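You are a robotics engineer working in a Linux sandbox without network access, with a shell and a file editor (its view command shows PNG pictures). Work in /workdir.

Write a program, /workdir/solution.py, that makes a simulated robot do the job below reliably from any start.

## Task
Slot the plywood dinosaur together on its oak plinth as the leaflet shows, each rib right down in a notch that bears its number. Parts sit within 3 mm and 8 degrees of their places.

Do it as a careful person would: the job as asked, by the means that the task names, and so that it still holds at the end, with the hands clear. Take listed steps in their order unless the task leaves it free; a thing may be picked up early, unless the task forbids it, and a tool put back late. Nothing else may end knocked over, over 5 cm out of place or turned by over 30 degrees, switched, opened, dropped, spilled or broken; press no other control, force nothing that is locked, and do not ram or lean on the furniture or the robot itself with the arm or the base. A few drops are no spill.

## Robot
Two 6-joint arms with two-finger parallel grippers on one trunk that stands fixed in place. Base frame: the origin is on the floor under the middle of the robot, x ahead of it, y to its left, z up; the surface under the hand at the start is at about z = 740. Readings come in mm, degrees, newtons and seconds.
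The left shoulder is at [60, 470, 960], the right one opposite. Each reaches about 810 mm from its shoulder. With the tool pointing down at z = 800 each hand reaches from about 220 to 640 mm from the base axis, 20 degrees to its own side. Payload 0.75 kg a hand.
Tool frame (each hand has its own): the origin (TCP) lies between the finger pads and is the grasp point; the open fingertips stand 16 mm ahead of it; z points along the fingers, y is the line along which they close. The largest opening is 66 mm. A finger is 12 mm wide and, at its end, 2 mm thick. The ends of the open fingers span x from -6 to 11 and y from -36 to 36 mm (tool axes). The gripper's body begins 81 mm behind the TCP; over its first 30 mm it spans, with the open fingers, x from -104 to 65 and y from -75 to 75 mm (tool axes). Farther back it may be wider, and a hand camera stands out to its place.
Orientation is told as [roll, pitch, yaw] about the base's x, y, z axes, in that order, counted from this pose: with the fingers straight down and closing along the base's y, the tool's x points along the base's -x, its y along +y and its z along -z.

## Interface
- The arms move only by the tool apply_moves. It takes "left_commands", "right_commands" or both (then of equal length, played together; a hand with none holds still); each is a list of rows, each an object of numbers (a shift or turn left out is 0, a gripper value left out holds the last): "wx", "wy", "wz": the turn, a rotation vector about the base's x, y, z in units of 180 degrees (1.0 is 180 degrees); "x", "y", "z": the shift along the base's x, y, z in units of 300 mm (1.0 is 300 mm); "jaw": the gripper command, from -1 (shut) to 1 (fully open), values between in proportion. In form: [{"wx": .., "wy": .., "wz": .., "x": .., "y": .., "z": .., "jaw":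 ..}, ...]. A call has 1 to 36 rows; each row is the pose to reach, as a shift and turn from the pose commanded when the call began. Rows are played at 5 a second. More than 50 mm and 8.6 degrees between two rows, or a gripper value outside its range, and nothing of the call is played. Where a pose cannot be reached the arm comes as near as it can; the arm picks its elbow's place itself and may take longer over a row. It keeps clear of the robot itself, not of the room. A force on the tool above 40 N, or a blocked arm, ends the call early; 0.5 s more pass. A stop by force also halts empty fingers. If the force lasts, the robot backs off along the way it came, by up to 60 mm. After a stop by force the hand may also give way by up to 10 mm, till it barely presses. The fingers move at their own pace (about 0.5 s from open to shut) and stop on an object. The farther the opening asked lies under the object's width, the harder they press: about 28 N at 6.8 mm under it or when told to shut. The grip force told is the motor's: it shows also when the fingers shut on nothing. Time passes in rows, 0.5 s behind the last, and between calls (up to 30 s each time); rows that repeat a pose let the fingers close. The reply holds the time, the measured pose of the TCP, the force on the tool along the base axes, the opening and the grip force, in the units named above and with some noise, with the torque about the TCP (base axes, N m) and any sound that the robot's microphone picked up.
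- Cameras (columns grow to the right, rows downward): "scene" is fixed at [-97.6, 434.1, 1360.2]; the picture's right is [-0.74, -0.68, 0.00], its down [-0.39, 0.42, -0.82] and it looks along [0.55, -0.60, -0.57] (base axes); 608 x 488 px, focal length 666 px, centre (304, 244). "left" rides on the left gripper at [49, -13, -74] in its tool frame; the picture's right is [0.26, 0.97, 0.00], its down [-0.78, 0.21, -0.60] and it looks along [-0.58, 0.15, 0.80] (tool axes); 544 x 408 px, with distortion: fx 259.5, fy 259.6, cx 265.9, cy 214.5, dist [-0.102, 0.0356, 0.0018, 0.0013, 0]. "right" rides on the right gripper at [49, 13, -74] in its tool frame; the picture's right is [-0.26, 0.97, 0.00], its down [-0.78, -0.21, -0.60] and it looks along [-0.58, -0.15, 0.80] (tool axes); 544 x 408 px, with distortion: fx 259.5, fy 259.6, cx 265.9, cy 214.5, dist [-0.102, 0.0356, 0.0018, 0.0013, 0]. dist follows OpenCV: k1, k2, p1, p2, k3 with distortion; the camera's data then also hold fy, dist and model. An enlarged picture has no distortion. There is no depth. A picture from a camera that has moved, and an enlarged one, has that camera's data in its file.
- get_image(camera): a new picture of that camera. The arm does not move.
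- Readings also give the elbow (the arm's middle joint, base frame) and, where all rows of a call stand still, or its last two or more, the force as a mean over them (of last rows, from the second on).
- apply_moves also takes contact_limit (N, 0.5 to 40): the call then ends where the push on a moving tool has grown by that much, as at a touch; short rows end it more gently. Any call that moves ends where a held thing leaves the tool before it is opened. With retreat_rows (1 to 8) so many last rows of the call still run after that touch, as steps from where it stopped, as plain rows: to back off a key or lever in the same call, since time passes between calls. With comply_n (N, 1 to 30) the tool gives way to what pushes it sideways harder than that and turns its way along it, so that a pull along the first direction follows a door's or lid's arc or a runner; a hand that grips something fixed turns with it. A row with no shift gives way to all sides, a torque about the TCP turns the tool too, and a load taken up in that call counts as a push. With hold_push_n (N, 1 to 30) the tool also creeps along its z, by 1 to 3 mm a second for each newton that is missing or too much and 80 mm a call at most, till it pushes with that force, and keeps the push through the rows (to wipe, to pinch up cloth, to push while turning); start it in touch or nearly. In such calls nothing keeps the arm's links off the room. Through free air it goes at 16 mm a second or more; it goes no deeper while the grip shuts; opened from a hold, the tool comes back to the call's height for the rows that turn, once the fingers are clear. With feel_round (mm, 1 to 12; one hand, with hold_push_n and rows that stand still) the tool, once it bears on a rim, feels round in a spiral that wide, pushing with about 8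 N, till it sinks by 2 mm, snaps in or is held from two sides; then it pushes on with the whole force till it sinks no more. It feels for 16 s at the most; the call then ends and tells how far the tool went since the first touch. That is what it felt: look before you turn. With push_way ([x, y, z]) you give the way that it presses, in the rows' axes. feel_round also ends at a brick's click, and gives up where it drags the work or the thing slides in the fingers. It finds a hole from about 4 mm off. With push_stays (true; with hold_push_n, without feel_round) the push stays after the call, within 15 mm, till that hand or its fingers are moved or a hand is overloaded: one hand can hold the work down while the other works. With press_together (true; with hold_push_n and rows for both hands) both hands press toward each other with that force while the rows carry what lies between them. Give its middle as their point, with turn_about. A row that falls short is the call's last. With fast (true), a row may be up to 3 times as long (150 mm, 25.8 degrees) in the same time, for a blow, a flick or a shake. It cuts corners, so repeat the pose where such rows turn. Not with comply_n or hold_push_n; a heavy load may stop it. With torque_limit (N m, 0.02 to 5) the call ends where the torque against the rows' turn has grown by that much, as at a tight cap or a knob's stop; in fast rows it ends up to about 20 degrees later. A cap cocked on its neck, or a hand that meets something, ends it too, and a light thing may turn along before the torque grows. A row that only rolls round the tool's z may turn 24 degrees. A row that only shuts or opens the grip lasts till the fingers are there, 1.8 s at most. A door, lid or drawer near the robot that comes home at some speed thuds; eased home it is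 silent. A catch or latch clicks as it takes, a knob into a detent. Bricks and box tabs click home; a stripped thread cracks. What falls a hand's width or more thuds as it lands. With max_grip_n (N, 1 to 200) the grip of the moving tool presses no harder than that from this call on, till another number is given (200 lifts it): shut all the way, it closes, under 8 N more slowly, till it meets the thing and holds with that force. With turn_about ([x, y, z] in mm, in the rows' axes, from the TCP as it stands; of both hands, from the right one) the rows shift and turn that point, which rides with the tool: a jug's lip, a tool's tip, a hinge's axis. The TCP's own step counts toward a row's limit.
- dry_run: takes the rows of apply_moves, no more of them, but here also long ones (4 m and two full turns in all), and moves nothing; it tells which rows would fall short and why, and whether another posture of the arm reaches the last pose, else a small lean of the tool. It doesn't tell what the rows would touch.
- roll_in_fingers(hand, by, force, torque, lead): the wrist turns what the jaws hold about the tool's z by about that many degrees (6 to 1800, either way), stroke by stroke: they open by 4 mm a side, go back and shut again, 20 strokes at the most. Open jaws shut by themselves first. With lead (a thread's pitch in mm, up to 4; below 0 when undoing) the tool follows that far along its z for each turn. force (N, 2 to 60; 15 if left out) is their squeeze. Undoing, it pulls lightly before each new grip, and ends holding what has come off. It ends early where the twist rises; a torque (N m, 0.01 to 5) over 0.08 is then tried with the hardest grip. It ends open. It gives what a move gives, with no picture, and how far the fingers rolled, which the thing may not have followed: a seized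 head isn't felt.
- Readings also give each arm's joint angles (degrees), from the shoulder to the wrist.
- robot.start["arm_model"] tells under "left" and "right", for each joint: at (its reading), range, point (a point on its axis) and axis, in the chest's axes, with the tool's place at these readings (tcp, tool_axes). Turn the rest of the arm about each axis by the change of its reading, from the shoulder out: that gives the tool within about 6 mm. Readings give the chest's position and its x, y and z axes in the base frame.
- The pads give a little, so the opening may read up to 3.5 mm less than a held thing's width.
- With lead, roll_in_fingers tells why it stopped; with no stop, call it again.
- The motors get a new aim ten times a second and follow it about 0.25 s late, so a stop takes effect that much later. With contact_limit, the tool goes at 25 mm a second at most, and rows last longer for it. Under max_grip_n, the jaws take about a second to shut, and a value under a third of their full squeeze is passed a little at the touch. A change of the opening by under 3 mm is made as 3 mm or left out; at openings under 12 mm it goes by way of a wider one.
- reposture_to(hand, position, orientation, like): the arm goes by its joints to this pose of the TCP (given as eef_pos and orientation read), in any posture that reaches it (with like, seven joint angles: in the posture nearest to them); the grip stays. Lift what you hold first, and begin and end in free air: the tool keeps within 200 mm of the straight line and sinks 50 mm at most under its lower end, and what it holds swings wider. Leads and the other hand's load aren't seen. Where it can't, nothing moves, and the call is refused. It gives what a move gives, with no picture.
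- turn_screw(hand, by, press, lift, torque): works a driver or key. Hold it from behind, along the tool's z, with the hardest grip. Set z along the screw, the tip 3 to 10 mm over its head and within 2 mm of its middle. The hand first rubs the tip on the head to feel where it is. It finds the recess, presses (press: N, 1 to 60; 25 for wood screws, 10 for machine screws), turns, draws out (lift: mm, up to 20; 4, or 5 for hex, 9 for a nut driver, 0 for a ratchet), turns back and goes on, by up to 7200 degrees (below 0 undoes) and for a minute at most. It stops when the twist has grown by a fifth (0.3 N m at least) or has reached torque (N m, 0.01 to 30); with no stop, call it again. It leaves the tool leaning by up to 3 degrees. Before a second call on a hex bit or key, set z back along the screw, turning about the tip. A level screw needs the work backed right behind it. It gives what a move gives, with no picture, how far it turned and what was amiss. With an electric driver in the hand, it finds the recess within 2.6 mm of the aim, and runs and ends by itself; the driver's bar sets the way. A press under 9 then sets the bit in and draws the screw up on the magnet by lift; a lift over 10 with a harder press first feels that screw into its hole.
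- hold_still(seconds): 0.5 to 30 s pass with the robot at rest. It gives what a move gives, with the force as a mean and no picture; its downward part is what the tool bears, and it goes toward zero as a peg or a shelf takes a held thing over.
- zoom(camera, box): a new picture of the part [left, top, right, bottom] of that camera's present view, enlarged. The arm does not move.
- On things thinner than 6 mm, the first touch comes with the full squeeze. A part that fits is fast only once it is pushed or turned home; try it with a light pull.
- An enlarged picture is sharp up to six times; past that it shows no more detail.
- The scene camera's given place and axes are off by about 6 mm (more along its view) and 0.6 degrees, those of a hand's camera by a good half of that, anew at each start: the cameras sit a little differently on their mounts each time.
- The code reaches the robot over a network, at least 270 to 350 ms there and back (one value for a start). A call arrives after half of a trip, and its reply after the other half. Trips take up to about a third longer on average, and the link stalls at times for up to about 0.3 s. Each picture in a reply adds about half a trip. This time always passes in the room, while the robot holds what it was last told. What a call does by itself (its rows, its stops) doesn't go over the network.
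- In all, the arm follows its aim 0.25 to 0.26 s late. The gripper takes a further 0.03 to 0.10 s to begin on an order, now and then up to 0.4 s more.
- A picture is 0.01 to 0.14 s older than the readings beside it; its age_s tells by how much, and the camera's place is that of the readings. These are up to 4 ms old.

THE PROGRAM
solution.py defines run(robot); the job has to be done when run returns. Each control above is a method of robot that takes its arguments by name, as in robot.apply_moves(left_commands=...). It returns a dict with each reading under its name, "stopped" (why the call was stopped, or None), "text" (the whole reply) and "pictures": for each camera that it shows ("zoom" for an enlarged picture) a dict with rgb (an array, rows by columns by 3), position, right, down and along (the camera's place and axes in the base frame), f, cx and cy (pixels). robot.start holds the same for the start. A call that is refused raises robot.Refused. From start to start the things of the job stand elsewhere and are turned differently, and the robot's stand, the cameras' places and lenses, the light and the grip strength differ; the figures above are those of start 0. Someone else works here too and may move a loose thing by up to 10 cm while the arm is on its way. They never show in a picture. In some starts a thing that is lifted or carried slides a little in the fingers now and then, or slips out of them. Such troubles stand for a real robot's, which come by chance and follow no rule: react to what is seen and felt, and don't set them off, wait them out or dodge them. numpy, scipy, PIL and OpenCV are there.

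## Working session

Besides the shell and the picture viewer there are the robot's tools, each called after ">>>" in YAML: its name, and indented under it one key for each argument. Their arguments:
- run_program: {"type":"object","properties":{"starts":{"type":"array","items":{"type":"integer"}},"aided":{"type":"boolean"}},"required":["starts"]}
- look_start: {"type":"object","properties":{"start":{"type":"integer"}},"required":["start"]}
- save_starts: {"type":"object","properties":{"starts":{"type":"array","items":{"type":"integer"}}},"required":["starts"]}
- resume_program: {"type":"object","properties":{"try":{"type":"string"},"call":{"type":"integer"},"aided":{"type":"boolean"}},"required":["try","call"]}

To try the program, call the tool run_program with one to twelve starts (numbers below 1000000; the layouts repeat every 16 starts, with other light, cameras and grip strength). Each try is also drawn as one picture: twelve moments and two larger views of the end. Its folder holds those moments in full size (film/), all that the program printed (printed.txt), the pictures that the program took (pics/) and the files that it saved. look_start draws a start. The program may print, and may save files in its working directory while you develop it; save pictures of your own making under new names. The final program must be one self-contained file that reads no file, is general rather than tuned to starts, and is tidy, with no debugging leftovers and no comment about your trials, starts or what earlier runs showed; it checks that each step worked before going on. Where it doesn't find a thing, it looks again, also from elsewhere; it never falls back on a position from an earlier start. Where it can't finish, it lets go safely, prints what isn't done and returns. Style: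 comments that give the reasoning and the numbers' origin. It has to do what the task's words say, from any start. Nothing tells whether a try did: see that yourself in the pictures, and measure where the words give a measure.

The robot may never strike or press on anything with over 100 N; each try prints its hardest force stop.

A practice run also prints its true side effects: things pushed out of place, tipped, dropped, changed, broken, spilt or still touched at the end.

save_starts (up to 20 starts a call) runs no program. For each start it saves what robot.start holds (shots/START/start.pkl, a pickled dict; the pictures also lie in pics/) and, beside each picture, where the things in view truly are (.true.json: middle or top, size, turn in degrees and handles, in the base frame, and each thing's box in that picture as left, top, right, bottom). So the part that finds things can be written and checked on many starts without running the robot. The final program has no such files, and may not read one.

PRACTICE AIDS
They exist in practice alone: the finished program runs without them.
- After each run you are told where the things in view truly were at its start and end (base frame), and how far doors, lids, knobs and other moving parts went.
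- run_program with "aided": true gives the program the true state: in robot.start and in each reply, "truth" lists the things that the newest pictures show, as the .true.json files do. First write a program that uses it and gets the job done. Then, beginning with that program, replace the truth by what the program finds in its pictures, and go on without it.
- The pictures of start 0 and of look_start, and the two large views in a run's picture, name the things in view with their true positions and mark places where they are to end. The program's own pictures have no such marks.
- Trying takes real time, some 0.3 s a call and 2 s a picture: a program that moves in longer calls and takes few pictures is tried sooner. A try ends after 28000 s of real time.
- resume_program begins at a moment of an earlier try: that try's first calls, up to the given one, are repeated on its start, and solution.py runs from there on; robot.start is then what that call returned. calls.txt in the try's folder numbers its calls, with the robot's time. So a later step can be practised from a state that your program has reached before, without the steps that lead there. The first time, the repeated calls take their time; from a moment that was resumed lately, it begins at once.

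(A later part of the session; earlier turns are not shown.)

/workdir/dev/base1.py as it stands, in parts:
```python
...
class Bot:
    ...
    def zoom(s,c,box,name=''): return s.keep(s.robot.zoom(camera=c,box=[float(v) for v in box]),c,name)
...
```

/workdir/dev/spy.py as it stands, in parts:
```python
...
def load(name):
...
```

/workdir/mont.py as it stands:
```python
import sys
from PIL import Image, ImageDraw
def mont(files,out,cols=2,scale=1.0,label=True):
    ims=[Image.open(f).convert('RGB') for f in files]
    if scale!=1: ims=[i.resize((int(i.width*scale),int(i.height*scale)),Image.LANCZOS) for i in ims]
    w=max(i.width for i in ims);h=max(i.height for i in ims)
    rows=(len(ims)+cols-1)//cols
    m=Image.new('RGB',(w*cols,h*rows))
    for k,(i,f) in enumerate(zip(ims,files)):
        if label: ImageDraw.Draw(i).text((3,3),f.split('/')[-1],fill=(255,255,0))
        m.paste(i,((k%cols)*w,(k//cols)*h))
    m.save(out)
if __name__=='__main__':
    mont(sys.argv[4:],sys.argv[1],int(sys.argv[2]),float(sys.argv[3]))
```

>>> run_program:
  starts: [152,153,154,155,156,157,158,159,160,161,162,163]

```text
start 152: the program ran to its end; ended at 1778 s after 860 calls; force stops 0; side effects: none; picture: runs/053_start152/film.png
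truly, at the start (base frame, mm): oak plinth middle [429.0, -284.0, 751.0], turned -71.0 degrees; leg frame middle [635.0, 55.0, 796.0], turned 0.0 degrees; leg frame middle [635.0, -595.0, 796.0], turned 0.0 degrees; dinosaur backbone middle [615.0, -279.0, 785.0], turned -90.0 degrees; size one rib middle [425.0, 55.0, 778.0], turned 0.0 degrees; size two rib middle [395.0, -595.0, 783.0], turned 0.0 degrees; size three rib middle [515.0, 55.0, 787.0], turned 0.0 degrees; size four rib middle [485.0, -595.0, 792.0], turned 0.0 degrees; size five rib middle [485.0, 55.0, 796.0], turned 0.0 degrees; size six rib middle [605.0, -595.0, 801.0], turned 0.0 degrees; size seven rib middle [575.0, 55.0, 805.0], turned 0.0 degrees; size six rib middle [605.0, 55.0, 801.0], turned 0.0 degrees; size four rib middle [545.0, 55.0, 792.0], turned 0.0 degrees; size three rib middle [515.0, -595.0, 787.0], turned 0.0 degrees; size two rib middle [455.0, 55.0, 783.0], turned 0.0 degrees; size one rib middle [455.0, -595.0, 778.0], turned 0.0 degrees
truly, at the end (base frame, mm): oak plinth middle [429.0, -284.0, 751.0], turned -71.0 degrees; leg frame middle [408.0, -222.0, 800.0], turned 109.0 degrees; leg frame middle [450.0, -347.0, 800.0], turned 109.0 degrees; dinosaur backbone middle [432.0, -293.0, 843.0], turned -71.0 degrees; size one rib middle [383.0, -149.0, 840.0], turned -71.0 degrees; size two rib middle [468.0, -399.0, 844.0], turned 109.0 degrees; size three rib middle [397.0, -191.0, 849.0], turned -71.0 degrees; size four rib middle [454.0, -357.0, 856.0], turned 109.0 degrees; size five rib middle [412.0, -232.0, 862.0], turned -71.0 degrees; size six rib middle [440.0, -315.0, 867.0], turned 109.0 degrees; size seven rib middle [432.0, -294.0, 869.0], turned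 -71.0 degrees; size seven rib middle [426.0, -274.0, 869.0], turned 109.0 degrees; size six rib middle [419.0, -253.0, 867.0], turned -71.0 degrees; size five rib middle [447.0, -336.0, 862.0], turned 109.0 degrees; size four rib middle [404.0, -211.0, 856.0], turned -71.0 degrees; size three rib middle [461.0, -378.0, 849.0], turned 109.0 degrees
Setback: the rib 7 has slipped from the right hand.
Setback: the rib 7 sticks 6 mm over its seat.
The dinosaur is complete.

start 153: the program ran to its end; ended at 1612 s after 811 calls; force stops 0; side effects: none; picture: runs/053_start153/film.png
truly, at the start (base frame, mm): oak plinth middle [464.0, -330.0, 751.0], turned 76.0 degrees; leg frame middle [635.0, 55.0, 796.0], turned 0.0 degrees; leg frame middle [635.0, -595.0, 796.0], turned 0.0 degrees; dinosaur backbone middle [615.0, -279.0, 785.0], turned -90.0 degrees; size one rib middle [425.0, 55.0, 778.0], turned 0.0 degrees; size two rib middle [395.0, -595.0, 783.0], turned 0.0 degrees; size three rib middle [515.0, 55.0, 787.0], turned 0.0 degrees; size four rib middle [485.0, -595.0, 792.0], turned 0.0 degrees; size five rib middle [485.0, 55.0, 796.0], turned 0.0 degrees; size six rib middle [605.0, -595.0, 801.0], turned 0.0 degrees; size seven rib middle [575.0, 55.0, 805.0], turned 0.0 degrees; size seven rib middle [545.0, -595.0, 805.0], turned 0.0 degrees; size six rib middle [605.0, 55.0, 801.0], turned 0.0 degrees; size five rib middle [575.0, -595.0, 796.0], turned 0.0 degrees; size four rib middle [545.0, 55.0, 792.0], turned 0.0 degrees; size three rib middle [515.0, -595.0, 787.0], turned 0.0 degrees
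truly, at the end (base frame, mm): oak plinth middle [464.0, -330.0, 751.0], turned 76.0 degrees; leg frame middle [480.0, -267.0, 800.0], turned 76.0 degrees; leg frame middle [448.0, -395.0, 800.0], turned 76.0 degrees; dinosaur backbone middle [461.0, -340.0, 843.0], turned -104.0 degrees; size one rib middle [499.0, -192.0, 840.0], turned -104.0 degrees; size two rib middle [434.0, -448.0, 844.0], turned -104.0 degrees; size three rib middle [488.0, -234.0, 849.0], turned -105.0 degrees; size four rib middle [445.0, -405.0, 856.0], turned -104.0 degrees; size five rib middle [450.0, -384.0, 862.0], turned -104.0 degrees; size six rib middle [472.0, -298.0, 867.0], turned 75.0 degrees; size seven rib middle [461.0, -341.0, 869.0], turned -105.0 degrees; size seven rib middle [467.0, -320.0, 869.0], turned -105.0 degrees; size six rib middle [456.0, -363.0, 867.0], turned -105.0 degrees; size five rib middle [477.0, -277.0, 862.0], turned -104.0 degrees; size four rib middle [483.0, -256.0, 856.0], turned -105.0 degrees; size three rib middle [439.0, -426.0, 849.0], turned -105.0 degrees
Setback: the backbone sticks 4 mm over its seat.
The dinosaur is complete.

start 154: the program ran to its end; ended at 1524 s after 755 calls; force stops 0; side effects: none; picture: runs/053_start154/film.png
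truly, at the start (base frame, mm): oak plinth middle [395.0, -280.0, 751.0], turned -71.0 degrees; leg frame middle [585.0, 5.0, 796.0], turned 0.0 degrees; leg frame middle [585.0, -645.0, 796.0], turned 0.0 degrees; dinosaur backbone middle [565.0, -329.0, 785.0], turned -90.0 degrees; size one rib middle [375.0, 5.0, 778.0], turned 0.0 degrees; size two rib middle [345.0, -645.0, 783.0], turned 0.0 degrees; size three rib middle [465.0, 5.0, 787.0], turned 0.0 degrees; size four rib middle [435.0, -645.0, 792.0], turned 0.0 degrees; size five rib middle [435.0, 5.0, 796.0], turned 0.0 degrees; size six rib middle [555.0, -645.0, 801.0], turned 0.0 degrees; size seven rib middle [525.0, 5.0, 805.0], turned 0.0 degrees; size seven rib middle [495.0, -645.0, 805.0], turned 0.0 degrees; size six rib middle [555.0, 5.0, 801.0], turned 0.0 degrees; size five rib middle [525.0, -645.0, 796.0], turned 0.0 degrees; size four rib middle [495.0, 5.0, 792.0], turned 0.0 degrees; size three rib middle [465.0, -645.0, 787.0], turned 0.0 degrees
truly, at the end (base frame, mm): oak plinth middle [395.0, -280.0, 751.0], turned -71.0 degrees; leg frame middle [374.0, -217.0, 800.0], turned 109.0 degrees; leg frame middle [417.0, -342.0, 800.0], turned -71.0 degrees; dinosaur backbone middle [398.0, -289.0, 843.0], turned -71.0 degrees; size one rib middle [349.0, -144.0, 840.0], turned -71.0 degrees; size two rib middle [435.0, -394.0, 844.0], turned 109.0 degrees; size three rib middle [364.0, -186.0, 849.0], turned -71.0 degrees; size four rib middle [420.0, -352.0, 856.0], turned 109.0 degrees; size five rib middle [378.0, -228.0, 862.0], turned -71.0 degrees; size six rib middle [406.0, -311.0, 867.0], turned 109.0 degrees; size seven rib middle [392.0, -269.0, 869.0], turned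 -71.0 degrees; size seven rib middle [399.0, -290.0, 869.0], turned 109.0 degrees; size six rib middle [385.0, -249.0, 867.0], turned -71.0 degrees; size five rib middle [413.0, -331.0, 862.0], turned 109.0 degrees; size four rib middle [370.0, -207.0, 856.0], turned -71.0 degrees; size three rib middle [427.0, -373.0, 849.0], turned -71.0 degrees
The dinosaur is complete.

start 155: the program ran to its end; ended at 1418 s after 713 calls; force stops 0; side effects: none; picture: runs/053_start155/film.png
truly, at the start (base frame, mm): oak plinth middle [383.0, -271.0, 751.0], turned 66.0 degrees; leg frame middle [585.0, 5.0, 796.0], turned 0.0 degrees; leg frame middle [585.0, -645.0, 796.0], turned 0.0 degrees; dinosaur backbone middle [565.0, -329.0, 785.0], turned -90.0 degrees; size one rib middle [375.0, 5.0, 778.0], turned 0.0 degrees; size two rib middle [345.0, -645.0, 783.0], turned 0.0 degrees; size three rib middle [465.0, 5.0, 787.0], turned 0.0 degrees; size four rib middle [435.0, -645.0, 792.0], turned 0.0 degrees; size five rib middle [435.0, 5.0, 796.0], turned 0.0 degrees; size six rib middle [555.0, -645.0, 801.0], turned 0.0 degrees; size seven rib middle [525.0, 5.0, 805.0], turned 0.0 degrees; size seven rib middle [495.0, -645.0, 805.0], turned 0.0 degrees; size six rib middle [555.0, 5.0, 801.0], turned 0.0 degrees; size five rib middle [525.0, -645.0, 796.0], turned 0.0 degrees; size four rib middle [495.0, 5.0, 792.0], turned 0.0 degrees; size three rib middle [465.0, -645.0, 787.0], turned 0.0 degrees
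truly, at the end (base frame, mm): oak plinth middle [383.0, -271.0, 751.0], turned 66.0 degrees; leg frame middle [409.0, -211.0, 800.0], turned 66.0 degrees; leg frame middle [356.0, -332.0, 800.0], turned -114.0 degrees; dinosaur backbone middle [379.0, -280.0, 843.0], turned -114.0 degrees; size one rib middle [440.0, -141.0, 840.0], turned -114.0 degrees; size two rib middle [334.0, -382.0, 844.0], turned -113.0 degrees; size three rib middle [422.0, -181.0, 849.0], turned -114.0 degrees; size four rib middle [352.0, -342.0, 856.0], turned -114.0 degrees; size five rib middle [405.0, -221.0, 862.0], turned -114.0 degrees; size six rib middle [369.0, -302.0, 867.0], turned -114.0 degrees; size seven rib middle [387.0, -262.0, 869.0], turned -114.0 degrees; size seven rib middle [378.0, -282.0, 869.0], turned -114.0 degrees; size six rib middle [396.0, -242.0, 867.0], turned -114.0 degrees; size five rib middle [360.0, -322.0, 862.0], turned -114.0 degrees; size four rib middle [413.0, -201.0, 856.0], turned -114.0 degrees; size three rib middle [343.0, -362.0, 849.0], turned 67.0 degrees
The dinosaur is complete.

start 156: the program ran to its end; ended at 1703 s after 803 calls; force stops 0; side effects: none; picture: runs/053_start156/film.png
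truly, at the start (base frame, mm): oak plinth middle [380.0, -114.0, 751.0], turned -70.0 degrees; leg frame middle [535.0, 155.0, 796.0], turned 0.0 degrees; dinosaur backbone middle [515.0, -179.0, 785.0], turned -90.0 degrees; size one rib middle [325.0, 155.0, 778.0], turned 0.0 degrees; size two rib middle [295.0, -495.0, 783.0], turned 0.0 degrees; size three rib middle [415.0, 155.0, 787.0], turned 0.0 degrees; size four rib middle [385.0, -495.0, 792.0], turned 0.0 degrees; size five rib middle [385.0, 155.0, 796.0], turned 0.0 degrees; size six rib middle [505.0, -495.0, 801.0], turned 0.0 degrees; size seven rib middle [475.0, 155.0, 805.0], turned 0.0 degrees; size seven rib middle [445.0, -495.0, 805.0], turned 0.0 degrees; size six rib middle [505.0, 155.0, 801.0], turned 0.0 degrees; size five rib middle [475.0, -495.0, 796.0], turned 0.0 degrees; size four rib middle [445.0, 155.0, 792.0], turned 0.0 degrees; size three rib middle [415.0, -495.0, 787.0], turned 0.0 degrees; size two rib middle [355.0, 155.0, 783.0], turned 0.0 degrees
truly, at the end (base frame, mm): oak plinth middle [380.0, -114.0, 751.0], turned -70.0 degrees; leg frame middle [357.0, -52.0, 800.0], turned 110.0 degrees; leg frame middle [403.0, -175.0, 800.0], turned -70.0 degrees; dinosaur backbone middle [384.0, -122.0, 843.0], turned -69.0 degrees; size one rib middle [330.0, 21.0, 840.0], turned 111.0 degrees; size two rib middle [423.0, -227.0, 844.0], turned 111.0 degrees; size three rib middle [345.0, -21.0, 849.0], turned -69.0 degrees; size four rib middle [407.0, -185.0, 856.0], turned 110.0 degrees; size five rib middle [361.0, -62.0, 862.0], turned -69.0 degrees; size six rib middle [392.0, -145.0, 867.0], turned 111.0 degrees; size seven rib middle [376.0, -103.0, 869.0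], turned -69.0 degrees; size seven rib middle [384.0, -124.0, 869.0], turned 111.0 degrees; size six rib middle [369.0, -83.0, 867.0], turned -69.0 degrees; size five rib middle [400.0, -165.0, 862.0], turned 110.0 degrees; size four rib middle [353.0, -41.0, 856.0], turned -69.0 degrees; size three rib middle [415.0, -206.0, 849.0], turned 111.0 degrees
The dinosaur is complete.

start 157: the program ran to its end; ended at 1580 s after 775 calls; force stops 0; side effects: none; picture: runs/053_start157/film.png
truly, at the start (base frame, mm): oak plinth middle [428.0, -310.0, 751.0], turned -99.0 degrees; leg frame middle [635.0, 55.0, 796.0], turned 0.0 degrees; leg frame middle [635.0, -595.0, 796.0], turned 0.0 degrees; dinosaur backbone middle [615.0, -279.0, 785.0], turned -90.0 degrees; size one rib middle [425.0, 55.0, 778.0], turned 0.0 degrees; size two rib middle [395.0, -595.0, 783.0], turned 0.0 degrees; size three rib middle [515.0, 55.0, 787.0], turned 0.0 degrees; size four rib middle [485.0, -595.0, 792.0], turned 0.0 degrees; size five rib middle [485.0, 55.0, 796.0], turned 0.0 degrees; size six rib middle [605.0, -595.0, 801.0], turned 0.0 degrees; size seven rib middle [575.0, 55.0, 805.0], turned 0.0 degrees; size seven rib middle [545.0, -595.0, 805.0], turned 0.0 degrees; size six rib middle [605.0, 55.0, 801.0], turned 0.0 degrees; size five rib middle [575.0, -595.0, 796.0], turned 0.0 degrees; size four rib middle [545.0, 55.0, 792.0], turned 0.0 degrees; size three rib middle [515.0, -595.0, 787.0], turned 0.0 degrees
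truly, at the end (base frame, mm): oak plinth middle [428.0, -310.0, 751.0], turned -99.0 degrees; leg frame middle [438.0, -244.0, 800.0], turned 81.0 degrees; leg frame middle [417.0, -375.0, 800.0], turned 81.0 degrees; dinosaur backbone middle [426.0, -319.0, 843.0], turned -99.0 degrees; size one rib middle [449.0, -168.0, 840.0], turned -99.0 degrees; size two rib middle [409.0, -429.0, 844.0], turned -98.0 degrees; size three rib middle [443.0, -212.0, 849.0], turned -98.0 degrees; size four rib middle [416.0, -385.0, 856.0], turned -98.0 degrees; size five rib middle [436.0, -255.0, 862.0], turned -98.0 degrees; size six rib middle [432.0, -277.0, 867.0], turned 82.0 degrees; size seven rib middle [426.0, -320.0, 869.0], turned -98.0 degrees; size seven rib middle [429.0, -299.0, 869.0], turned -98.0 degrees; size six rib middle [423.0, -342.0, 867.0], turned -98.0 degrees; size five rib middle [419.0, -364.0, 862.0], turned -98.0 degrees; size four rib middle [439.0, -233.0, 856.0], turned -98.0 degrees; size three rib middle [412.0, -407.0, 849.0], turned -98.0 degrees
Setback: the fingers do not get round the rib 1.
The dinosaur is complete.

start 158: the program ran to its end; ended at 1599 s after 803 calls; force stops 0; side effects: none; picture: runs/053_start158/film.png
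truly, at the start (base frame, mm): oak plinth middle [380.0, -139.0, 751.0], turned -77.0 degrees; leg frame middle [535.0, 155.0, 796.0], turned 0.0 degrees; leg frame middle [535.0, -495.0, 796.0], turned 0.0 degrees; dinosaur backbone middle [515.0, -179.0, 785.0], turned -90.0 degrees; size one rib middle [325.0, 155.0, 778.0], turned 0.0 degrees; size two rib middle [295.0, -495.0, 783.0], turned 0.0 degrees; size three rib middle [415.0, 155.0, 787.0], turned 0.0 degrees; size four rib middle [385.0, -495.0, 792.0], turned 0.0 degrees; size five rib middle [385.0, 155.0, 796.0], turned 0.0 degrees; size six rib middle [505.0, -495.0, 801.0], turned 0.0 degrees; size seven rib middle [475.0, 155.0, 805.0], turned 0.0 degrees; size seven rib middle [445.0, -495.0, 805.0], turned 0.0 degrees; size six rib middle [505.0, 155.0, 801.0], turned 0.0 degrees; size five rib middle [475.0, -495.0, 796.0], turned 0.0 degrees; size four rib middle [445.0, 155.0, 792.0], turned 0.0 degrees; size three rib middle [415.0, -495.0, 787.0], turned 0.0 degrees
truly, at the end (base frame, mm): oak plinth middle [379.0, -140.0, 751.0], turned -77.0 degrees; leg frame middle [365.0, -75.0, 800.0], turned 103.0 degrees; leg frame middle [393.0, -204.0, 800.0], turned -77.0 degrees; dinosaur backbone middle [381.0, -149.0, 843.0], turned -77.0 degrees; size one rib middle [347.0, 0.0, 840.0], turned -77.0 degrees; size two rib middle [406.0, -258.0, 844.0], turned -78.0 degrees; size three rib middle [357.0, -43.0, 849.0], turned -77.0 degrees; size four rib middle [396.0, -215.0, 856.0], turned -78.0 degrees; size five rib middle [367.0, -86.0, 862.0], turned -77.0 degrees; size six rib middle [386.0, -172.0, 867.0], turned -78.0 degrees; size seven rib middle [377.0, -129.0, 869.0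], turned -78.0 degrees; size seven rib middle [382.0, -151.0, 869.0], turned -78.0 degrees; size six rib middle [372.0, -108.0, 867.0], turned -78.0 degrees; size five rib middle [391.0, -194.0, 862.0], turned -78.0 degrees; size four rib middle [362.0, -65.0, 856.0], turned -78.0 degrees; size three rib middle [401.0, -237.0, 849.0], turned -77.0 degrees
Setback: the leg frame sticks 3 mm over its seat.
Setback: the rib 5 has slid too far in the fingers.
The dinosaur is complete.

start 159: the program ran to its end; ended at 1545 s after 751 calls; force stops 0; side effects: none; picture: runs/053_start159/film.png
truly, at the start (base frame, mm): oak plinth middle [366.0, -133.0, 751.0], turned -78.0 degrees; leg frame middle [585.0, 105.0, 796.0], turned 0.0 degrees; leg frame middle [585.0, -545.0, 796.0], turned 0.0 degrees; dinosaur backbone middle [565.0, -229.0, 785.0], turned -90.0 degrees; size one rib middle [375.0, 105.0, 778.0], turned 0.0 degrees; size two rib middle [345.0, -545.0, 783.0], turned 0.0 degrees; size three rib middle [465.0, 105.0, 787.0], turned 0.0 degrees; size four rib middle [435.0, -545.0, 792.0], turned 0.0 degrees; size five rib middle [435.0, 105.0, 796.0], turned 0.0 degrees; size six rib middle [555.0, -545.0, 801.0], turned 0.0 degrees; size seven rib middle [525.0, 105.0, 805.0], turned 0.0 degrees; size seven rib middle [495.0, -545.0, 805.0], turned 0.0 degrees; size six rib middle [555.0, 105.0, 801.0], turned 0.0 degrees; size five rib middle [525.0, -545.0, 796.0], turned 0.0 degrees; size four rib middle [495.0, 105.0, 792.0], turned 0.0 degrees; size three rib middle [465.0, -545.0, 787.0], turned 0.0 degrees
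truly, at the end (base frame, mm): oak plinth middle [366.0, -133.0, 751.0], turned -78.0 degrees; leg frame middle [352.0, -68.0, 800.0], turned 102.0 degrees; leg frame middle [379.0, -197.0, 800.0], turned -78.0 degrees; dinosaur backbone middle [368.0, -142.0, 843.0], turned -78.0 degrees; size one rib middle [336.0, 7.0, 840.0], turned -78.0 degrees; size two rib middle [391.0, -251.0, 844.0], turned -78.0 degrees; size three rib middle [346.0, -36.0, 849.0], turned 102.0 degrees; size four rib middle [382.0, -208.0, 856.0], turned -78.0 degrees; size five rib middle [354.0, -79.0, 862.0], turned -78.0 degrees; size six rib middle [373.0, -165.0, 867.0], turned -78.0 degrees; size seven rib middle [363.0, -122.0, 869.0], turned -78.0 degrees; size seven rib middle [368.0, -144.0, 869.0], turned -78.0 degrees; size six rib middle [359.0, -101.0, 867.0], turned -78.0 degrees; size five rib middle [377.0, -187.0, 862.0], turned -78.0 degrees; size four rib middle [350.0, -57.0, 856.0], turned -78.0 degrees; size three rib middle [386.0, -230.0, 849.0], turned 102.0 degrees
The dinosaur is complete.

start 160: the program ran to its end; ended at 1642 s after 735 calls; force stops 0; side effects: none; picture: runs/053_start160/film.png
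truly, at the start (base frame, mm): oak plinth middle [410.0, -139.0, 751.0], turned 90.0 degrees; leg frame middle [535.0, 155.0, 796.0], turned 0.0 degrees; leg frame middle [535.0, -495.0, 796.0], turned 0.0 degrees; dinosaur backbone middle [515.0, -179.0, 785.0], turned -90.0 degrees; size one rib middle [325.0, 155.0, 778.0], turned 0.0 degrees; size two rib middle [295.0, -495.0, 783.0], turned 0.0 degrees; size three rib middle [415.0, 155.0, 787.0], turned 0.0 degrees; size four rib middle [385.0, -495.0, 792.0], turned 0.0 degrees; size five rib middle [385.0, 155.0, 796.0], turned 0.0 degrees; size six rib middle [505.0, -495.0, 801.0], turned 0.0 degrees; size seven rib middle [475.0, 155.0, 805.0], turned 0.0 degrees; size seven rib middle [445.0, -495.0, 805.0], turned 0.0 degrees; size six rib middle [505.0, 155.0, 801.0], turned 0.0 degrees; size five rib middle [475.0, -495.0, 796.0], turned 0.0 degrees; size four rib middle [445.0, 155.0, 792.0], turned 0.0 degrees; size three rib middle [415.0, -495.0, 787.0], turned 0.0 degrees
truly, at the end (base frame, mm): oak plinth middle [410.0, -139.0, 751.0], turned 90.0 degrees; leg frame middle [410.0, -73.0, 800.0], turned 90.0 degrees; leg frame middle [410.0, -205.0, 800.0], turned 90.0 degrees; dinosaur backbone middle [410.0, -149.0, 843.0], turned -90.0 degrees; size one rib middle [411.0, 4.0, 840.0], turned 90.0 degrees; size two rib middle [411.0, -260.0, 844.0], turned -90.0 degrees; size three rib middle [411.0, -40.0, 849.0], turned 90.0 degrees; size four rib middle [410.0, -216.0, 856.0], turned -90.0 degrees; size five rib middle [410.0, -84.0, 862.0], turned -90.0 degrees; size six rib middle [411.0, -172.0, 867.0], turned -90.0 degrees; size seven rib middle [410.0, -128.0, 869.0], turned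 -90.0 degrees; size seven rib middle [353.0, -662.0, 743.0], turned 113.0 degrees; size six rib middle [410.0, -106.0, 867.0], turned -89.0 degrees; size five rib middle [411.0, -194.0, 862.0], turned -90.0 degrees; size four rib middle [410.0, -62.0, 856.0], turned -90.0 degrees; size three rib middle [410.0, -238.0, 849.0], turned -90.0 degrees
Setback: the rib 7 has slipped from the right hand.
Setback: the right arm was stopped: row 10 (row 10: the arm would meet the robot's body; short by 29.0 mm and 6.0 degrees).
Setback: the right arm was stopped: row 10 (row 10: the arm would meet the robot's body; short by 26.0 mm and 6.0 degrees).
Setback: the right arm was stopped: row 10 (row 10: the arm would meet the robot's body; short by 26.0 mm and 6.0 degrees).
Setback: the right arm was stopped: row 10 (row 10: the arm would meet the robot's body; short by 27.0 mm and 6.0 degrees).
Setback: the right arm was stopped: row 10 (row 10: the arm would meet the robot's body; short by 28.0 mm and 6.0 degrees).
Setback: the right arm was stopped: row 10 (row 10: the arm would meet the robot's body; short by 26.0 mm and 6.0 degrees).
Setback: the right arm was stopped: row 11 (row 11: the arm would meet the robot's body; short by 30.0 mm and 7.0 degrees).
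The dinosaur is not complete: the right arm was stopped: row 11 (row 11: the arm would meet the robot's body; short by 30.0 mm and 7.0 degrees).
Not in place: rib 7, spike, spike

start 161: the program ran to its end; ended at 1578 s after 770 calls; force stops 0; side effects: none; picture: runs/053_start161/film.png
truly, at the start (base frame, mm): oak plinth middle [404.0, -183.0, 751.0], turned -88.0 degrees; leg frame middle [535.0, 105.0, 796.0], turned 0.0 degrees; dinosaur backbone middle [515.0, -229.0, 785.0], turned -90.0 degrees; size one rib middle [325.0, 105.0, 778.0], turned 0.0 degrees; size two rib middle [295.0, -545.0, 783.0], turned 0.0 degrees; size three rib middle [415.0, 105.0, 787.0], turned 0.0 degrees; size four rib middle [385.0, -545.0, 792.0], turned 0.0 degrees; size five rib middle [385.0, 105.0, 796.0], turned 0.0 degrees; size six rib middle [505.0, -545.0, 801.0], turned 0.0 degrees; size seven rib middle [475.0, 105.0, 805.0], turned 0.0 degrees; size seven rib middle [445.0, -545.0, 805.0], turned 0.0 degrees; size six rib middle [505.0, 105.0, 801.0], turned 0.0 degrees; size five rib middle [475.0, -545.0, 796.0], turned 0.0 degrees; size four rib middle [445.0, 105.0, 792.0], turned 0.0 degrees; size three rib middle [415.0, -545.0, 787.0], turned 0.0 degrees; size two rib middle [355.0, 105.0, 783.0], turned 0.0 degrees
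truly, at the end (base frame, mm): oak plinth middle [404.0, -183.0, 751.0], turned -88.0 degrees; leg frame middle [402.0, -117.0, 800.0], turned 93.0 degrees; leg frame middle [407.0, -249.0, 800.0], turned -88.0 degrees; dinosaur backbone middle [405.0, -193.0, 843.0], turned -87.0 degrees; size one rib middle [398.0, -40.0, 840.0], turned -87.0 degrees; size two rib middle [410.0, -304.0, 844.0], turned 92.0 degrees; size three rib middle [400.0, -84.0, 849.0], turned -87.0 degrees; size four rib middle [408.0, -260.0, 856.0], turned 92.0 degrees; size five rib middle [402.0, -128.0, 862.0], turned -87.0 degrees; size six rib middle [406.0, -216.0, 867.0], turned 93.0 degrees; size seven rib middle [404.0, -172.0, 869.0], turned -87.0 degrees; size seven rib middle [405.0, -195.0, 869.0], turned 93.0 degrees; size six rib middle [403.0, -150.0, 867.0], turned -87.0 degrees; size five rib middle [407.0, -238.0, 862.0], turned 92.0 degrees; size four rib middle [401.0, -106.0, 856.0], turned -87.0 degrees; size three rib middle [409.0, -282.0, 849.0], turned -87.0 degrees
Setback: the rib 4 sticks 3 mm over its seat.
The dinosaur is complete.

start 162: the program ran to its end; ended at 1420 s after 694 calls; force stops 0; side effects: none; picture: runs/053_start162/film.png
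truly, at the start (base frame, mm): oak plinth middle [381.0, -328.0, 751.0], turned 108.0 degrees; leg frame middle [585.0, 5.0, 796.0], turned 0.0 degrees; leg frame middle [585.0, -645.0, 796.0], turned 0.0 degrees; dinosaur backbone middle [565.0, -329.0, 785.0], turned -90.0 degrees; size one rib middle [375.0, 5.0, 778.0], turned 0.0 degrees; size two rib middle [345.0, -645.0, 783.0], turned 0.0 degrees; size three rib middle [465.0, 5.0, 787.0], turned 0.0 degrees; size four rib middle [435.0, -645.0, 792.0], turned 0.0 degrees; size five rib middle [435.0, 5.0, 796.0], turned 0.0 degrees; size six rib middle [555.0, -645.0, 801.0], turned 0.0 degrees; size seven rib middle [525.0, 5.0, 805.0], turned 0.0 degrees; size seven rib middle [495.0, -645.0, 805.0], turned 0.0 degrees; size six rib middle [555.0, 5.0, 801.0], turned 0.0 degrees; size five rib middle [525.0, -645.0, 796.0], turned 0.0 degrees; size four rib middle [495.0, 5.0, 792.0], turned 0.0 degrees; size three rib middle [465.0, -645.0, 787.0], turned 0.0 degrees
truly, at the end (base frame, mm): oak plinth middle [381.0, -328.0, 751.0], turned 108.0 degrees; leg frame middle [361.0, -265.0, 800.0], turned 108.0 degrees; leg frame middle [402.0, -390.0, 800.0], turned -72.0 degrees; dinosaur backbone middle [384.0, -337.0, 843.0], turned -72.0 degrees; size one rib middle [336.0, -192.0, 840.0], turned -72.0 degrees; size two rib middle [419.0, -443.0, 844.0], turned -72.0 degrees; size three rib middle [350.0, -234.0, 849.0], turned -72.0 degrees; size four rib middle [406.0, -401.0, 856.0], turned -72.0 degrees; size five rib middle [364.0, -275.0, 862.0], turned -72.0 degrees; size six rib middle [392.0, -359.0, 867.0], turned -72.0 degrees; size seven rib middle [385.0, -338.0, 869.0], turned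 -71.0 degrees; size seven rib middle [378.0, -317.0, 869.0], turned -72.0 degrees; size six rib middle [371.0, -296.0, 867.0], turned -72.0 degrees; size five rib middle [399.0, -380.0, 862.0], turned -72.0 degrees; size four rib middle [357.0, -255.0, 856.0], turned -72.0 degrees; size three rib middle [413.0, -422.0, 849.0], turned -72.0 degrees
The dinosaur is complete.

start 163: the program ran to its end; ended at 1614 s after 758 calls; force stops 0; side effects: none; picture: runs/053_start163/film.png
truly, at the start (base frame, mm): oak plinth middle [353.0, -146.0, 751.0], turned 71.0 degrees; leg frame middle [535.0, 155.0, 796.0], turned 0.0 degrees; leg frame middle [535.0, -495.0, 796.0], turned 0.0 degrees; dinosaur backbone middle [515.0, -179.0, 785.0], turned -90.0 degrees; size one rib middle [325.0, 155.0, 778.0], turned 0.0 degrees; size two rib middle [295.0, -495.0, 783.0], turned 0.0 degrees; size three rib middle [415.0, 155.0, 787.0], turned 0.0 degrees; size four rib middle [385.0, -495.0, 792.0], turned 0.0 degrees; size five rib middle [385.0, 155.0, 796.0], turned 0.0 degrees; size six rib middle [505.0, -495.0, 801.0], turned 0.0 degrees; size seven rib middle [475.0, 155.0, 805.0], turned 0.0 degrees; size seven rib middle [445.0, -495.0, 805.0], turned 0.0 degrees; size six rib middle [505.0, 155.0, 801.0], turned 0.0 degrees; size five rib middle [475.0, -495.0, 796.0], turned 0.0 degrees; size four rib middle [445.0, 155.0, 792.0], turned 0.0 degrees; size three rib middle [415.0, -495.0, 787.0], turned 0.0 degrees
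truly, at the end (base frame, mm): oak plinth middle [353.0, -146.0, 751.0], turned 71.0 degrees; leg frame middle [375.0, -84.0, 800.0], turned 71.0 degrees; leg frame middle [332.0, -209.0, 800.0], turned -109.0 degrees; dinosaur backbone middle [350.0, -155.0, 843.0], turned -109.0 degrees; size one rib middle [399.0, -11.0, 840.0], turned 71.0 degrees; size two rib middle [314.0, -260.0, 844.0], turned -108.0 degrees; size three rib middle [385.0, -52.0, 849.0], turned 71.0 degrees; size four rib middle [328.0, -219.0, 856.0], turned -109.0 degrees; size five rib middle [371.0, -94.0, 862.0], turned -109.0 degrees; size six rib middle [343.0, -177.0, 867.0], turned -108.0 degrees; size seven rib middle [357.0, -136.0, 869.0], turned -109.0 degrees; size seven rib middle [350.0, -157.0, 869.0], turned -109.0 degrees; size six rib middle [364.0, -115.0, 867.0], turned -109.0 degrees; size five rib middle [335.0, -198.0, 862.0], turned -109.0 degrees; size four rib middle [378.0, -73.0, 856.0], turned 71.0 degrees; size three rib middle [321.0, -240.0, 849.0], turned -109.0 degrees
Setback: something is in the left hand's way.
The dinosaur is complete.
```

View /workdir/runs/053_start160/film.png

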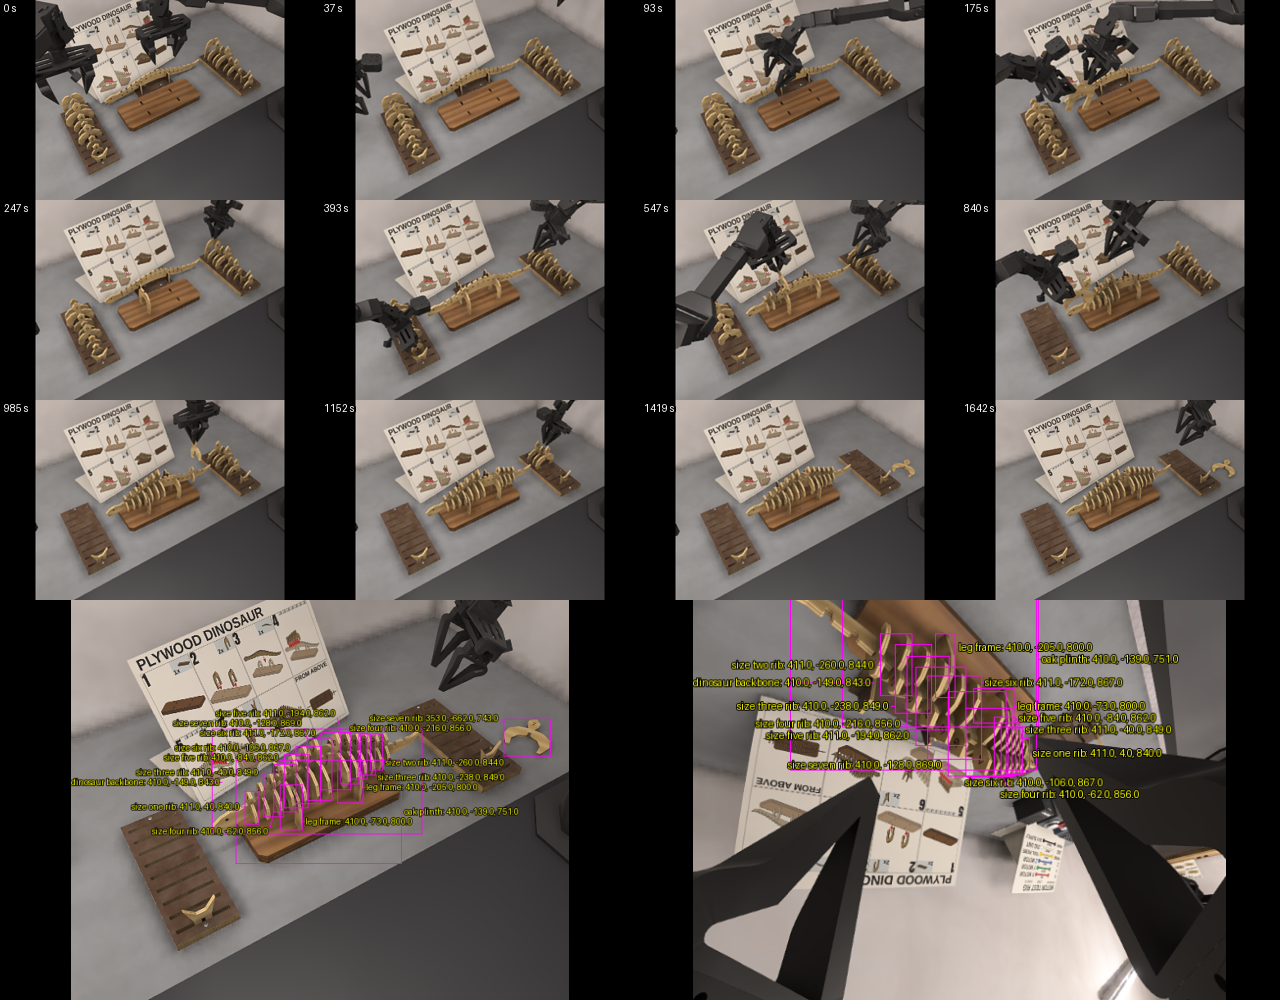

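```bash
cd /workdir; ls runs/053_start160 ; wc -l runs/053_start160/calls.txt; sed -n '1,3p;655,735p' runs/053_start160/calls.txt | cut -c1-200; cat dev/t19.py
```

```text
calls.txt
film
film.png
pics
printed.txt
solution.py
735 runs/053_start160/calls.txt
1 1.3 s apply_moves
2 2.7 s apply_moves
3 4.7 s apply_moves
655 1338.2 s apply_moves
656 1340.5 s apply_moves
657 1346.4 s apply_moves
658 1353.3 s apply_moves
659 1353.6 s zoom
660 1358.1 s apply_moves
661 1358.4 s zoom
662 1364.8 s apply_moves
663 1365.1 s zoom
664 1369.5 s apply_moves
665 1369.9 s zoom
666 1383.8 s apply_moves
667 1384.2 s zoom
668 1387.2 s apply_moves
669 1389.5 s apply_moves
670 1395.4 s apply_moves
671 1402.3 s apply_moves
672 1402.6 s zoom
673 1407.1 s apply_moves
674 1407.4 s zoom
675 1413.8 s apply_moves
676 1414.1 s zoom
677 1418.6 s apply_moves
678 1419.0 s zoom
679 1433.3 s apply_moves
680 1433.6 s zoom
681 1436.7 s apply_moves
682 1438.9 s apply_moves
683 1444.8 s apply_moves
684 1451.8 s apply_moves
685 1452.1 s zoom
686 1456.6 s apply_moves
687 1456.8 s zoom
688 1463.2 s apply_moves
689 1463.5 s zoom
690 1468.0 s apply_moves
691 1468.3 s zoom
692 1482.3 s apply_moves
693 1482.6 s zoom
694 1485.6 s apply_moves
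695 1487.9 s apply_moves
696 1493.8 s apply_moves
697 1500.7 s apply_moves
698 1501.0 s zoom
699 1505.6 s apply_moves
700 1505.9 s zoom
701 1512.3 s apply_moves
702 1512.6 s zoom
703 1517.0 s apply_moves
704 1517.3 s zoom
705 1531.8 s apply_moves
706 1532.1 s zoom
707 1535.1 s apply_moves
708 1537.4 s apply_moves
709 1543.2 s apply_moves
710 1550.2 s apply_moves
711 1550.5 s zoom
712 1554.9 s apply_moves
713 1555.2 s zoom
714 1561.7 s apply_moves
715 1561.9 s zoom
716 1566.4 s apply_moves
717 1566.7 s zoom
718 1580.7 s apply_moves
719 1581.1 s zoom
720 1584.2 s apply_moves
721 1586.4 s apply_moves
722 1592.3 s apply_moves
723 1599.2 s apply_moves
724 1599.5 s zoom
725 1604.0 s apply_moves
726 1604.3 s zoom
727 1610.7 s apply_moves
728 1611.0 s zoom
729 1615.4 s apply_moves
730 1615.7 s zoom
731 1629.6 s apply_moves
732 1630.0 s zoom
733 1633.2 s apply_moves
734 1635.4 s apply_moves
735 1641.3 s apply_moves
def run(robot):
    global SPY,REC
    SPY=robot=Spy(robot); t=_tm.time(); REC=True; out=_sys.stdout; _sys.stdout=open('log.txt','w',buffering=1)
    b=load('/workdir/runs/038_start120/s10.pkl'); L,R=b.left,b.right; b.screens=[]; SPY.n=565
    for a in (L,R): a.read(robot.start); a.shut=False; a.aim=a.reading; a.dragged=np.zeros(6); a.sag=np.zeros(6)
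    seat=b.seats[10]; part=b.part_for(seat); seat.part=part; part.parent,part.local=seat.parent,seat.local
    try:
        b.insist(b.fill,seat); print('=== ok at',robot.n)
        for k,d in ((11,shift(70,10)@turn(z=10)),(12,shift(22,0)),(13,shift(-30,-60)@turn(z=-25))):
            print('=== moved',k,show_pose(b.plinth.pose)); b.plinth.local=b.plinth.local@d
            b.insist(b.fill,b.seats[k])
        print('=== put down'); b.pick(b.part_for(b.seats[14]),b.seats[14]); b.leave()
    except Exception: _tb.print_exc(file=_sys.stdout); save(b,'fail.pkl')
    _sys.stdout=out
```

```bash
cd /workdir; sed -n '618,657p' runs/053_start160/calls.txt | awk '{printf "%s:%s:%s ", $1,$2,substr($4,1,1)}'; echo; ls runs/053_start160/pics/*zoom.png | wc -l; grep -c zoom runs/053_start160/calls.txt; python3 - <<'E'
import json,glob,numpy as np
np.set_printoptions(precision=2,suppress=True)
r='runs/053_start160'
z=[l.split() for l in open(r+'/calls.txt') if 'zoom' in l]
fs=sorted(glob.glob(r+'/pics/*zoom.json'))
for c,f in zip(z,fs):
    if 615<int(c[0])<668:
        j=json.load(open(f)); j=j.get('camera',j) if isinstance(j.get('camera'),dict) else j
        print(c[0],c[1],f[-13:],np.array(j['position']),np.array(j['along']),np.array(j['down']))
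E
cat runs/053_start152/calls.txt | awk '{d=$2-p; p=$2; if(d>9) print $1,$2,d}' | head -20
```

```text
618:1247.4:a 619:1248.7:a 620:1249.9:a 621:1251.1:a 622:1252.3:a 623:1253.5:a 624:1254.7:a 625:1257.0:a 626:1259.2:a 627:1259.5:z 628:1266.7:a 629:1267.0:z 630:1269.7:a 631:1272.1:a 632:1273.7:a 633:1275.1:a 634:1277.4:a 635:1278.8:a 636:1280.4:a 637:1281.6:a 638:1282.8:a 639:1284.0:a 640:1286.5:a 641:1288.2:a 642:1290.4:a 643:1294.3:a 644:1297.9:a 645:1304.1:a 646:1304.4:z 647:1308.8:a 648:1309.1:z 649:1315.9:a 650:1316.2:z 651:1320.7:a 652:1321.0:z 653:1334.9:a 654:1335.2:z 655:1338.2:a 656:1340.5:a 657:1346.4:a 
153
153
627 1259.5 682_zoom.json [ 323.5 -164.  1013.5] [ 0.81 -0.15 -0.57] [ 0.54 -0.22  0.82]
629 1267.0 684_zoom.json [ 433.4 -583.6  958.9] [ 0.15  0.84 -0.53] [0.23 0.49 0.84]
646 1304.4 702_zoom.json [ 401.4 -213.8 1069.7] [ 0.07 -0.86 -0.5 ] [-0.02 -0.5   0.87]
648 1309.1 704_zoom.json [ -86.2 -416.  1048.7] [ 0.97 -0.24 -0.1 ] [ 0.05 -0.19  0.98]
650 1316.2 706_zoom.json [ 384.7 -466.9 1101.8] [ 0.47 -0.16 -0.87] [ 0.83 -0.26  0.5 ]
652 1321.0 708_zoom.json [ 301.2 -744.6 1072.2] [ 0.52  0.74 -0.43] [0.33 0.29 0.9 ]
654 1335.2 710_zoom.json [ 431.9 -412.3 1045. ] [-0.35 -0.8  -0.48] [-0.25 -0.42  0.87]
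659 1353.6 716_zoom.json [ 441.6 -384.7 1073.6] [-0.33 -0.8  -0.5 ] [-0.29 -0.42  0.86]
661 1358.4 718_zoom.json [ -83.  -332.4 1048.9] [ 0.75 -0.66 -0.12] [-0.03 -0.22  0.98]
663 1365.1 720_zoom.json [ 311.2 -601.4 1105.4] [ 0.33 -0.37 -0.87] [ 0.59 -0.64  0.49]
665 1369.9 722_zoom.json [ 115.  -800.9 1068.9] [ 0.75  0.49 -0.44] [0.43 0.13 0.89]
667 1384.2 724_zoom.json [ 431.9 -407.4 1040.9] [-0.34 -0.83 -0.45] [-0.28 -0.37  0.89]
43 139.9 34.2
442 947.6 11.6
448 971.5 13.8
```

```bash
cd /workdir; python3 - <<'E'
import glob,sys
from mont import mont
r='runs/053_start152'
z=[l.split() for l in open(r+'/calls.txt') if 'zoom' in l]
fs=sorted(glob.glob(r+'/pics/*zoom.png'))
sel=[(c[0],f) for c,f in zip(z,fs) if 405<int(c[0])<475]
print([(c,f[-12:-9]) for c,f in sel])
a=[f for c,f in sel][:12]
b=['runs/053_start160/pics/%d_zoom.png'%n for n in (684,702,706,710)]
mont(a+b,'/tmp/m.png',4,.6)
E
sed -n '405,450p' runs/053_start152/calls.txt | awk '{printf "%s:%s:%s ", $1,$2,substr($4,1,1)}'
```

```text
[('418', '467'), ('420', '469'), ('437', '487'), ('439', '489'), ('441', '491'), ('443', '493'), ('445', '495'), ('447', '497'), ('449', '499'), ('462', '513'), ('463', '514'), ('468', '519')]
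405:856.6:a 406:859.1:a 407:861.6:a 408:864.2:a 409:865.5:a 410:866.7:a 411:867.9:a 412:869.2:a 413:870.5:a 414:871.8:a 415:873.1:a 416:875.1:a 417:877.4:a 418:877.7:z 419:885.7:a 420:886.0:z 421:888.8:a 422:891.2:a 423:892.8:a 424:894.3:a 425:896.7:a 426:898.1:a 427:899.8:a 428:901.0:a 429:902.2:a 430:903.5:a 431:906.2:a 432:908.3:a 433:910.5:a 434:912.8:a 435:919.8:a 436:926.2:a 437:926.5:z 438:931.0:a 439:931.3:z 440:935.7:a 441:936.0:z 442:947.6:a 443:947.9:z 444:952.5:a 445:952.9:z 446:957.3:a 447:957.7:z 448:971.5:a 449:971.8:z 450:974.5:a 
```

View /tmp/m.png

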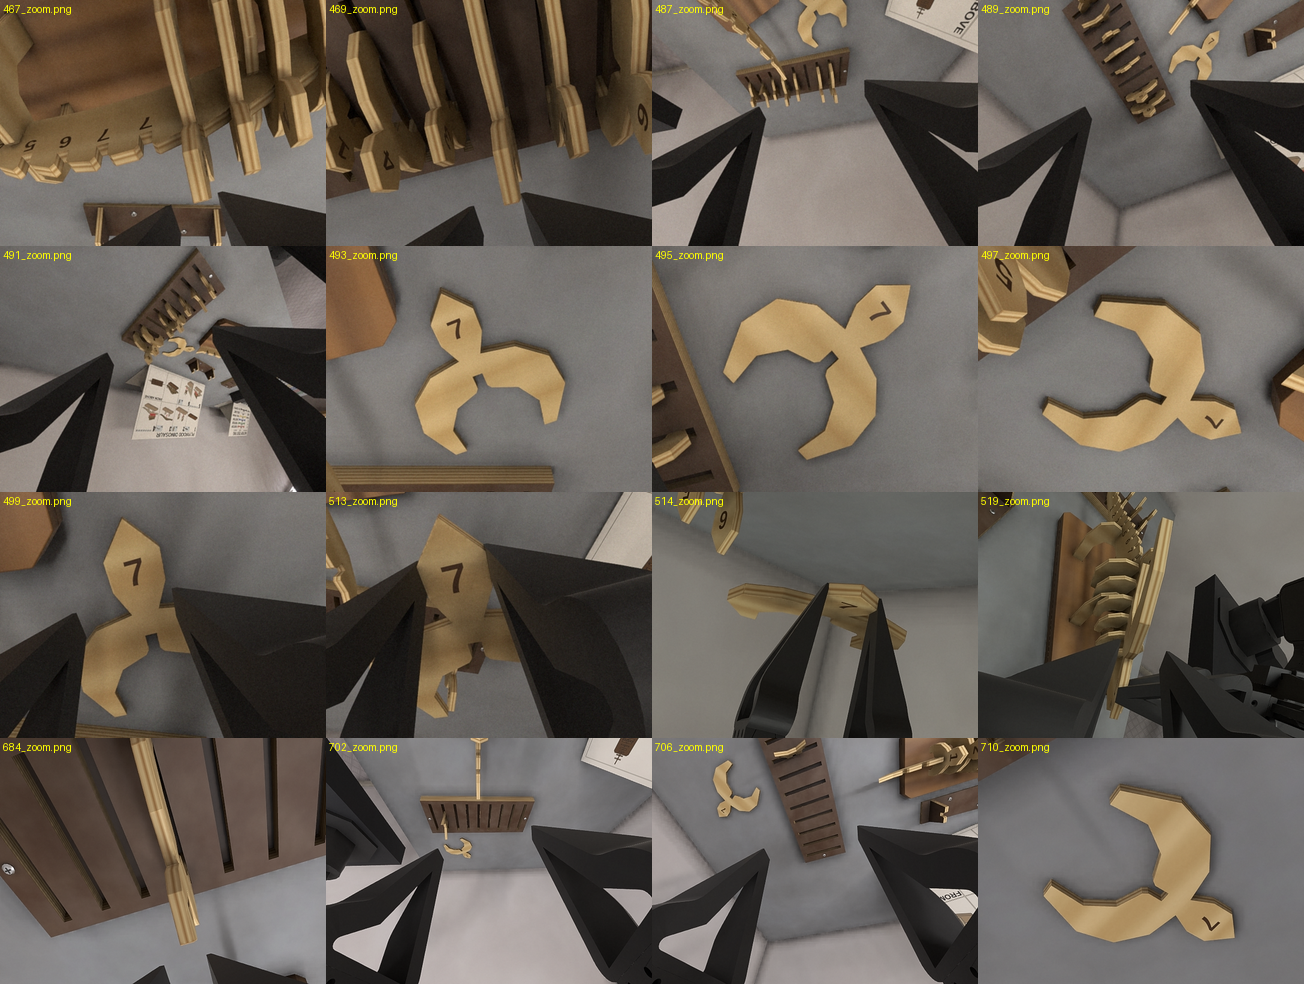

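```bash
cd /workdir; grep -h -B3 -i 'slipped' runs/0[34]*_start127/log.txt | cut -c1-200 | head -8; python3 - <<'E'
import pickle,glob,numpy as np
from scipy.spatial.transform import Rotation as R
np.set_printoptions(precision=0,suppress=True,linewidth=200)
for r in sorted(glob.glob('runs/052_*')):
    L=pickle.load(open(r+'/replies.pkl','rb')); out=[]
    for side,b in (('left',np.array([60,470.])),('right',np.array([60,-470.]))):
        rows=[]
        for n,k,d in L:
            if side+'_eef_pos' in d:
                p=np.array(d[side+'_eef_pos']); z=R.from_euler('xyz',d[side+'_orientation'],True).as_matrix()@[0,0,-1]
                tip=(p+16*z)[:2]-b; w=(p-200*z)[:2]-b
                seg=min(np.linalg.norm(tip+(w-tip)*s) for s in np.linspace(0,1,11))
                rows.append((np.linalg.norm(tip),tip[0],np.linalg.norm(w),w[0],seg,w@tip/np.linalg.norm(tip)))
        out.append(np.min(rows,0))
    print(r[-3:],*out)
E
grep -h "out of reach" runs/0[45]*/log.txt | cut -c1-200 | sed 's/[0-9.]\+/N/g' | sort | uniq -c
```

```text
139 [322. 160. 231.  78. 231. 226.] [221. 219. 163. 126. 163. 157.]
140 [320. 169. 225.  -7. 225. 217.] [237. 236. 224. 166. 224. 217.]
142 [324. 216. 225.  28. 225. 219.] [230. 230. 231. 156. 230. 227.]
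143 [307. 166. 214. -25. 214. 208.] [292. 220. 213. 125. 213. 213.]
144 [323. 246. 227.  70. 227. 220.] [236. 235. 225. 168. 225. 219.]
145 [311. 201. 215.  24. 215. 209.] [246. 234. 221. 179. 221. 220.]
146 [321. 161. 231.  18. 231. 226.] [258. 244. 156. 142. 156. 153.]
147 [330. 144. 229. -36. 229. 225.] [237. 190. 170.  99. 170. 169.]
148 [320. 212. 225.  81. 225. 218.] [261. 233. 187. 170. 187. 187.]
149 [313. 211. 222.  37. 222. 213.] [231. 226. 211. 109. 211. 201.]
150 [326. 231. 230.  68. 230. 222.] [246. 220. 195. 143. 195. 194.]
151 [322. 205. 227. 151. 227. 219.] [212. 211. 134. 122. 134. 126.]
      7    !! N left hand out of reach, approached as far as the arm can row N (row N: the arm can't take that pose from this posture; short by N mm and N degrees)
      7    !! N left hand out of reach, approached as far as the arm can row N (row N: the arm would meet the robot's body; short by N mm and N degrees)
      2    !! N right hand out of reach, approached as far as the arm can row N (row N: joint N at its end (N is at the shoulder); short by N mm and N degrees)
      1    !! N right hand out of reach, approached as far as the arm can row N (row N: the arm can't take that pose from this posture; short by N mm and N degrees)
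     27    !! N right hand out of reach, approached as far as the arm can row N (row N: the arm would meet the robot's body; short by N mm and N degrees)
```

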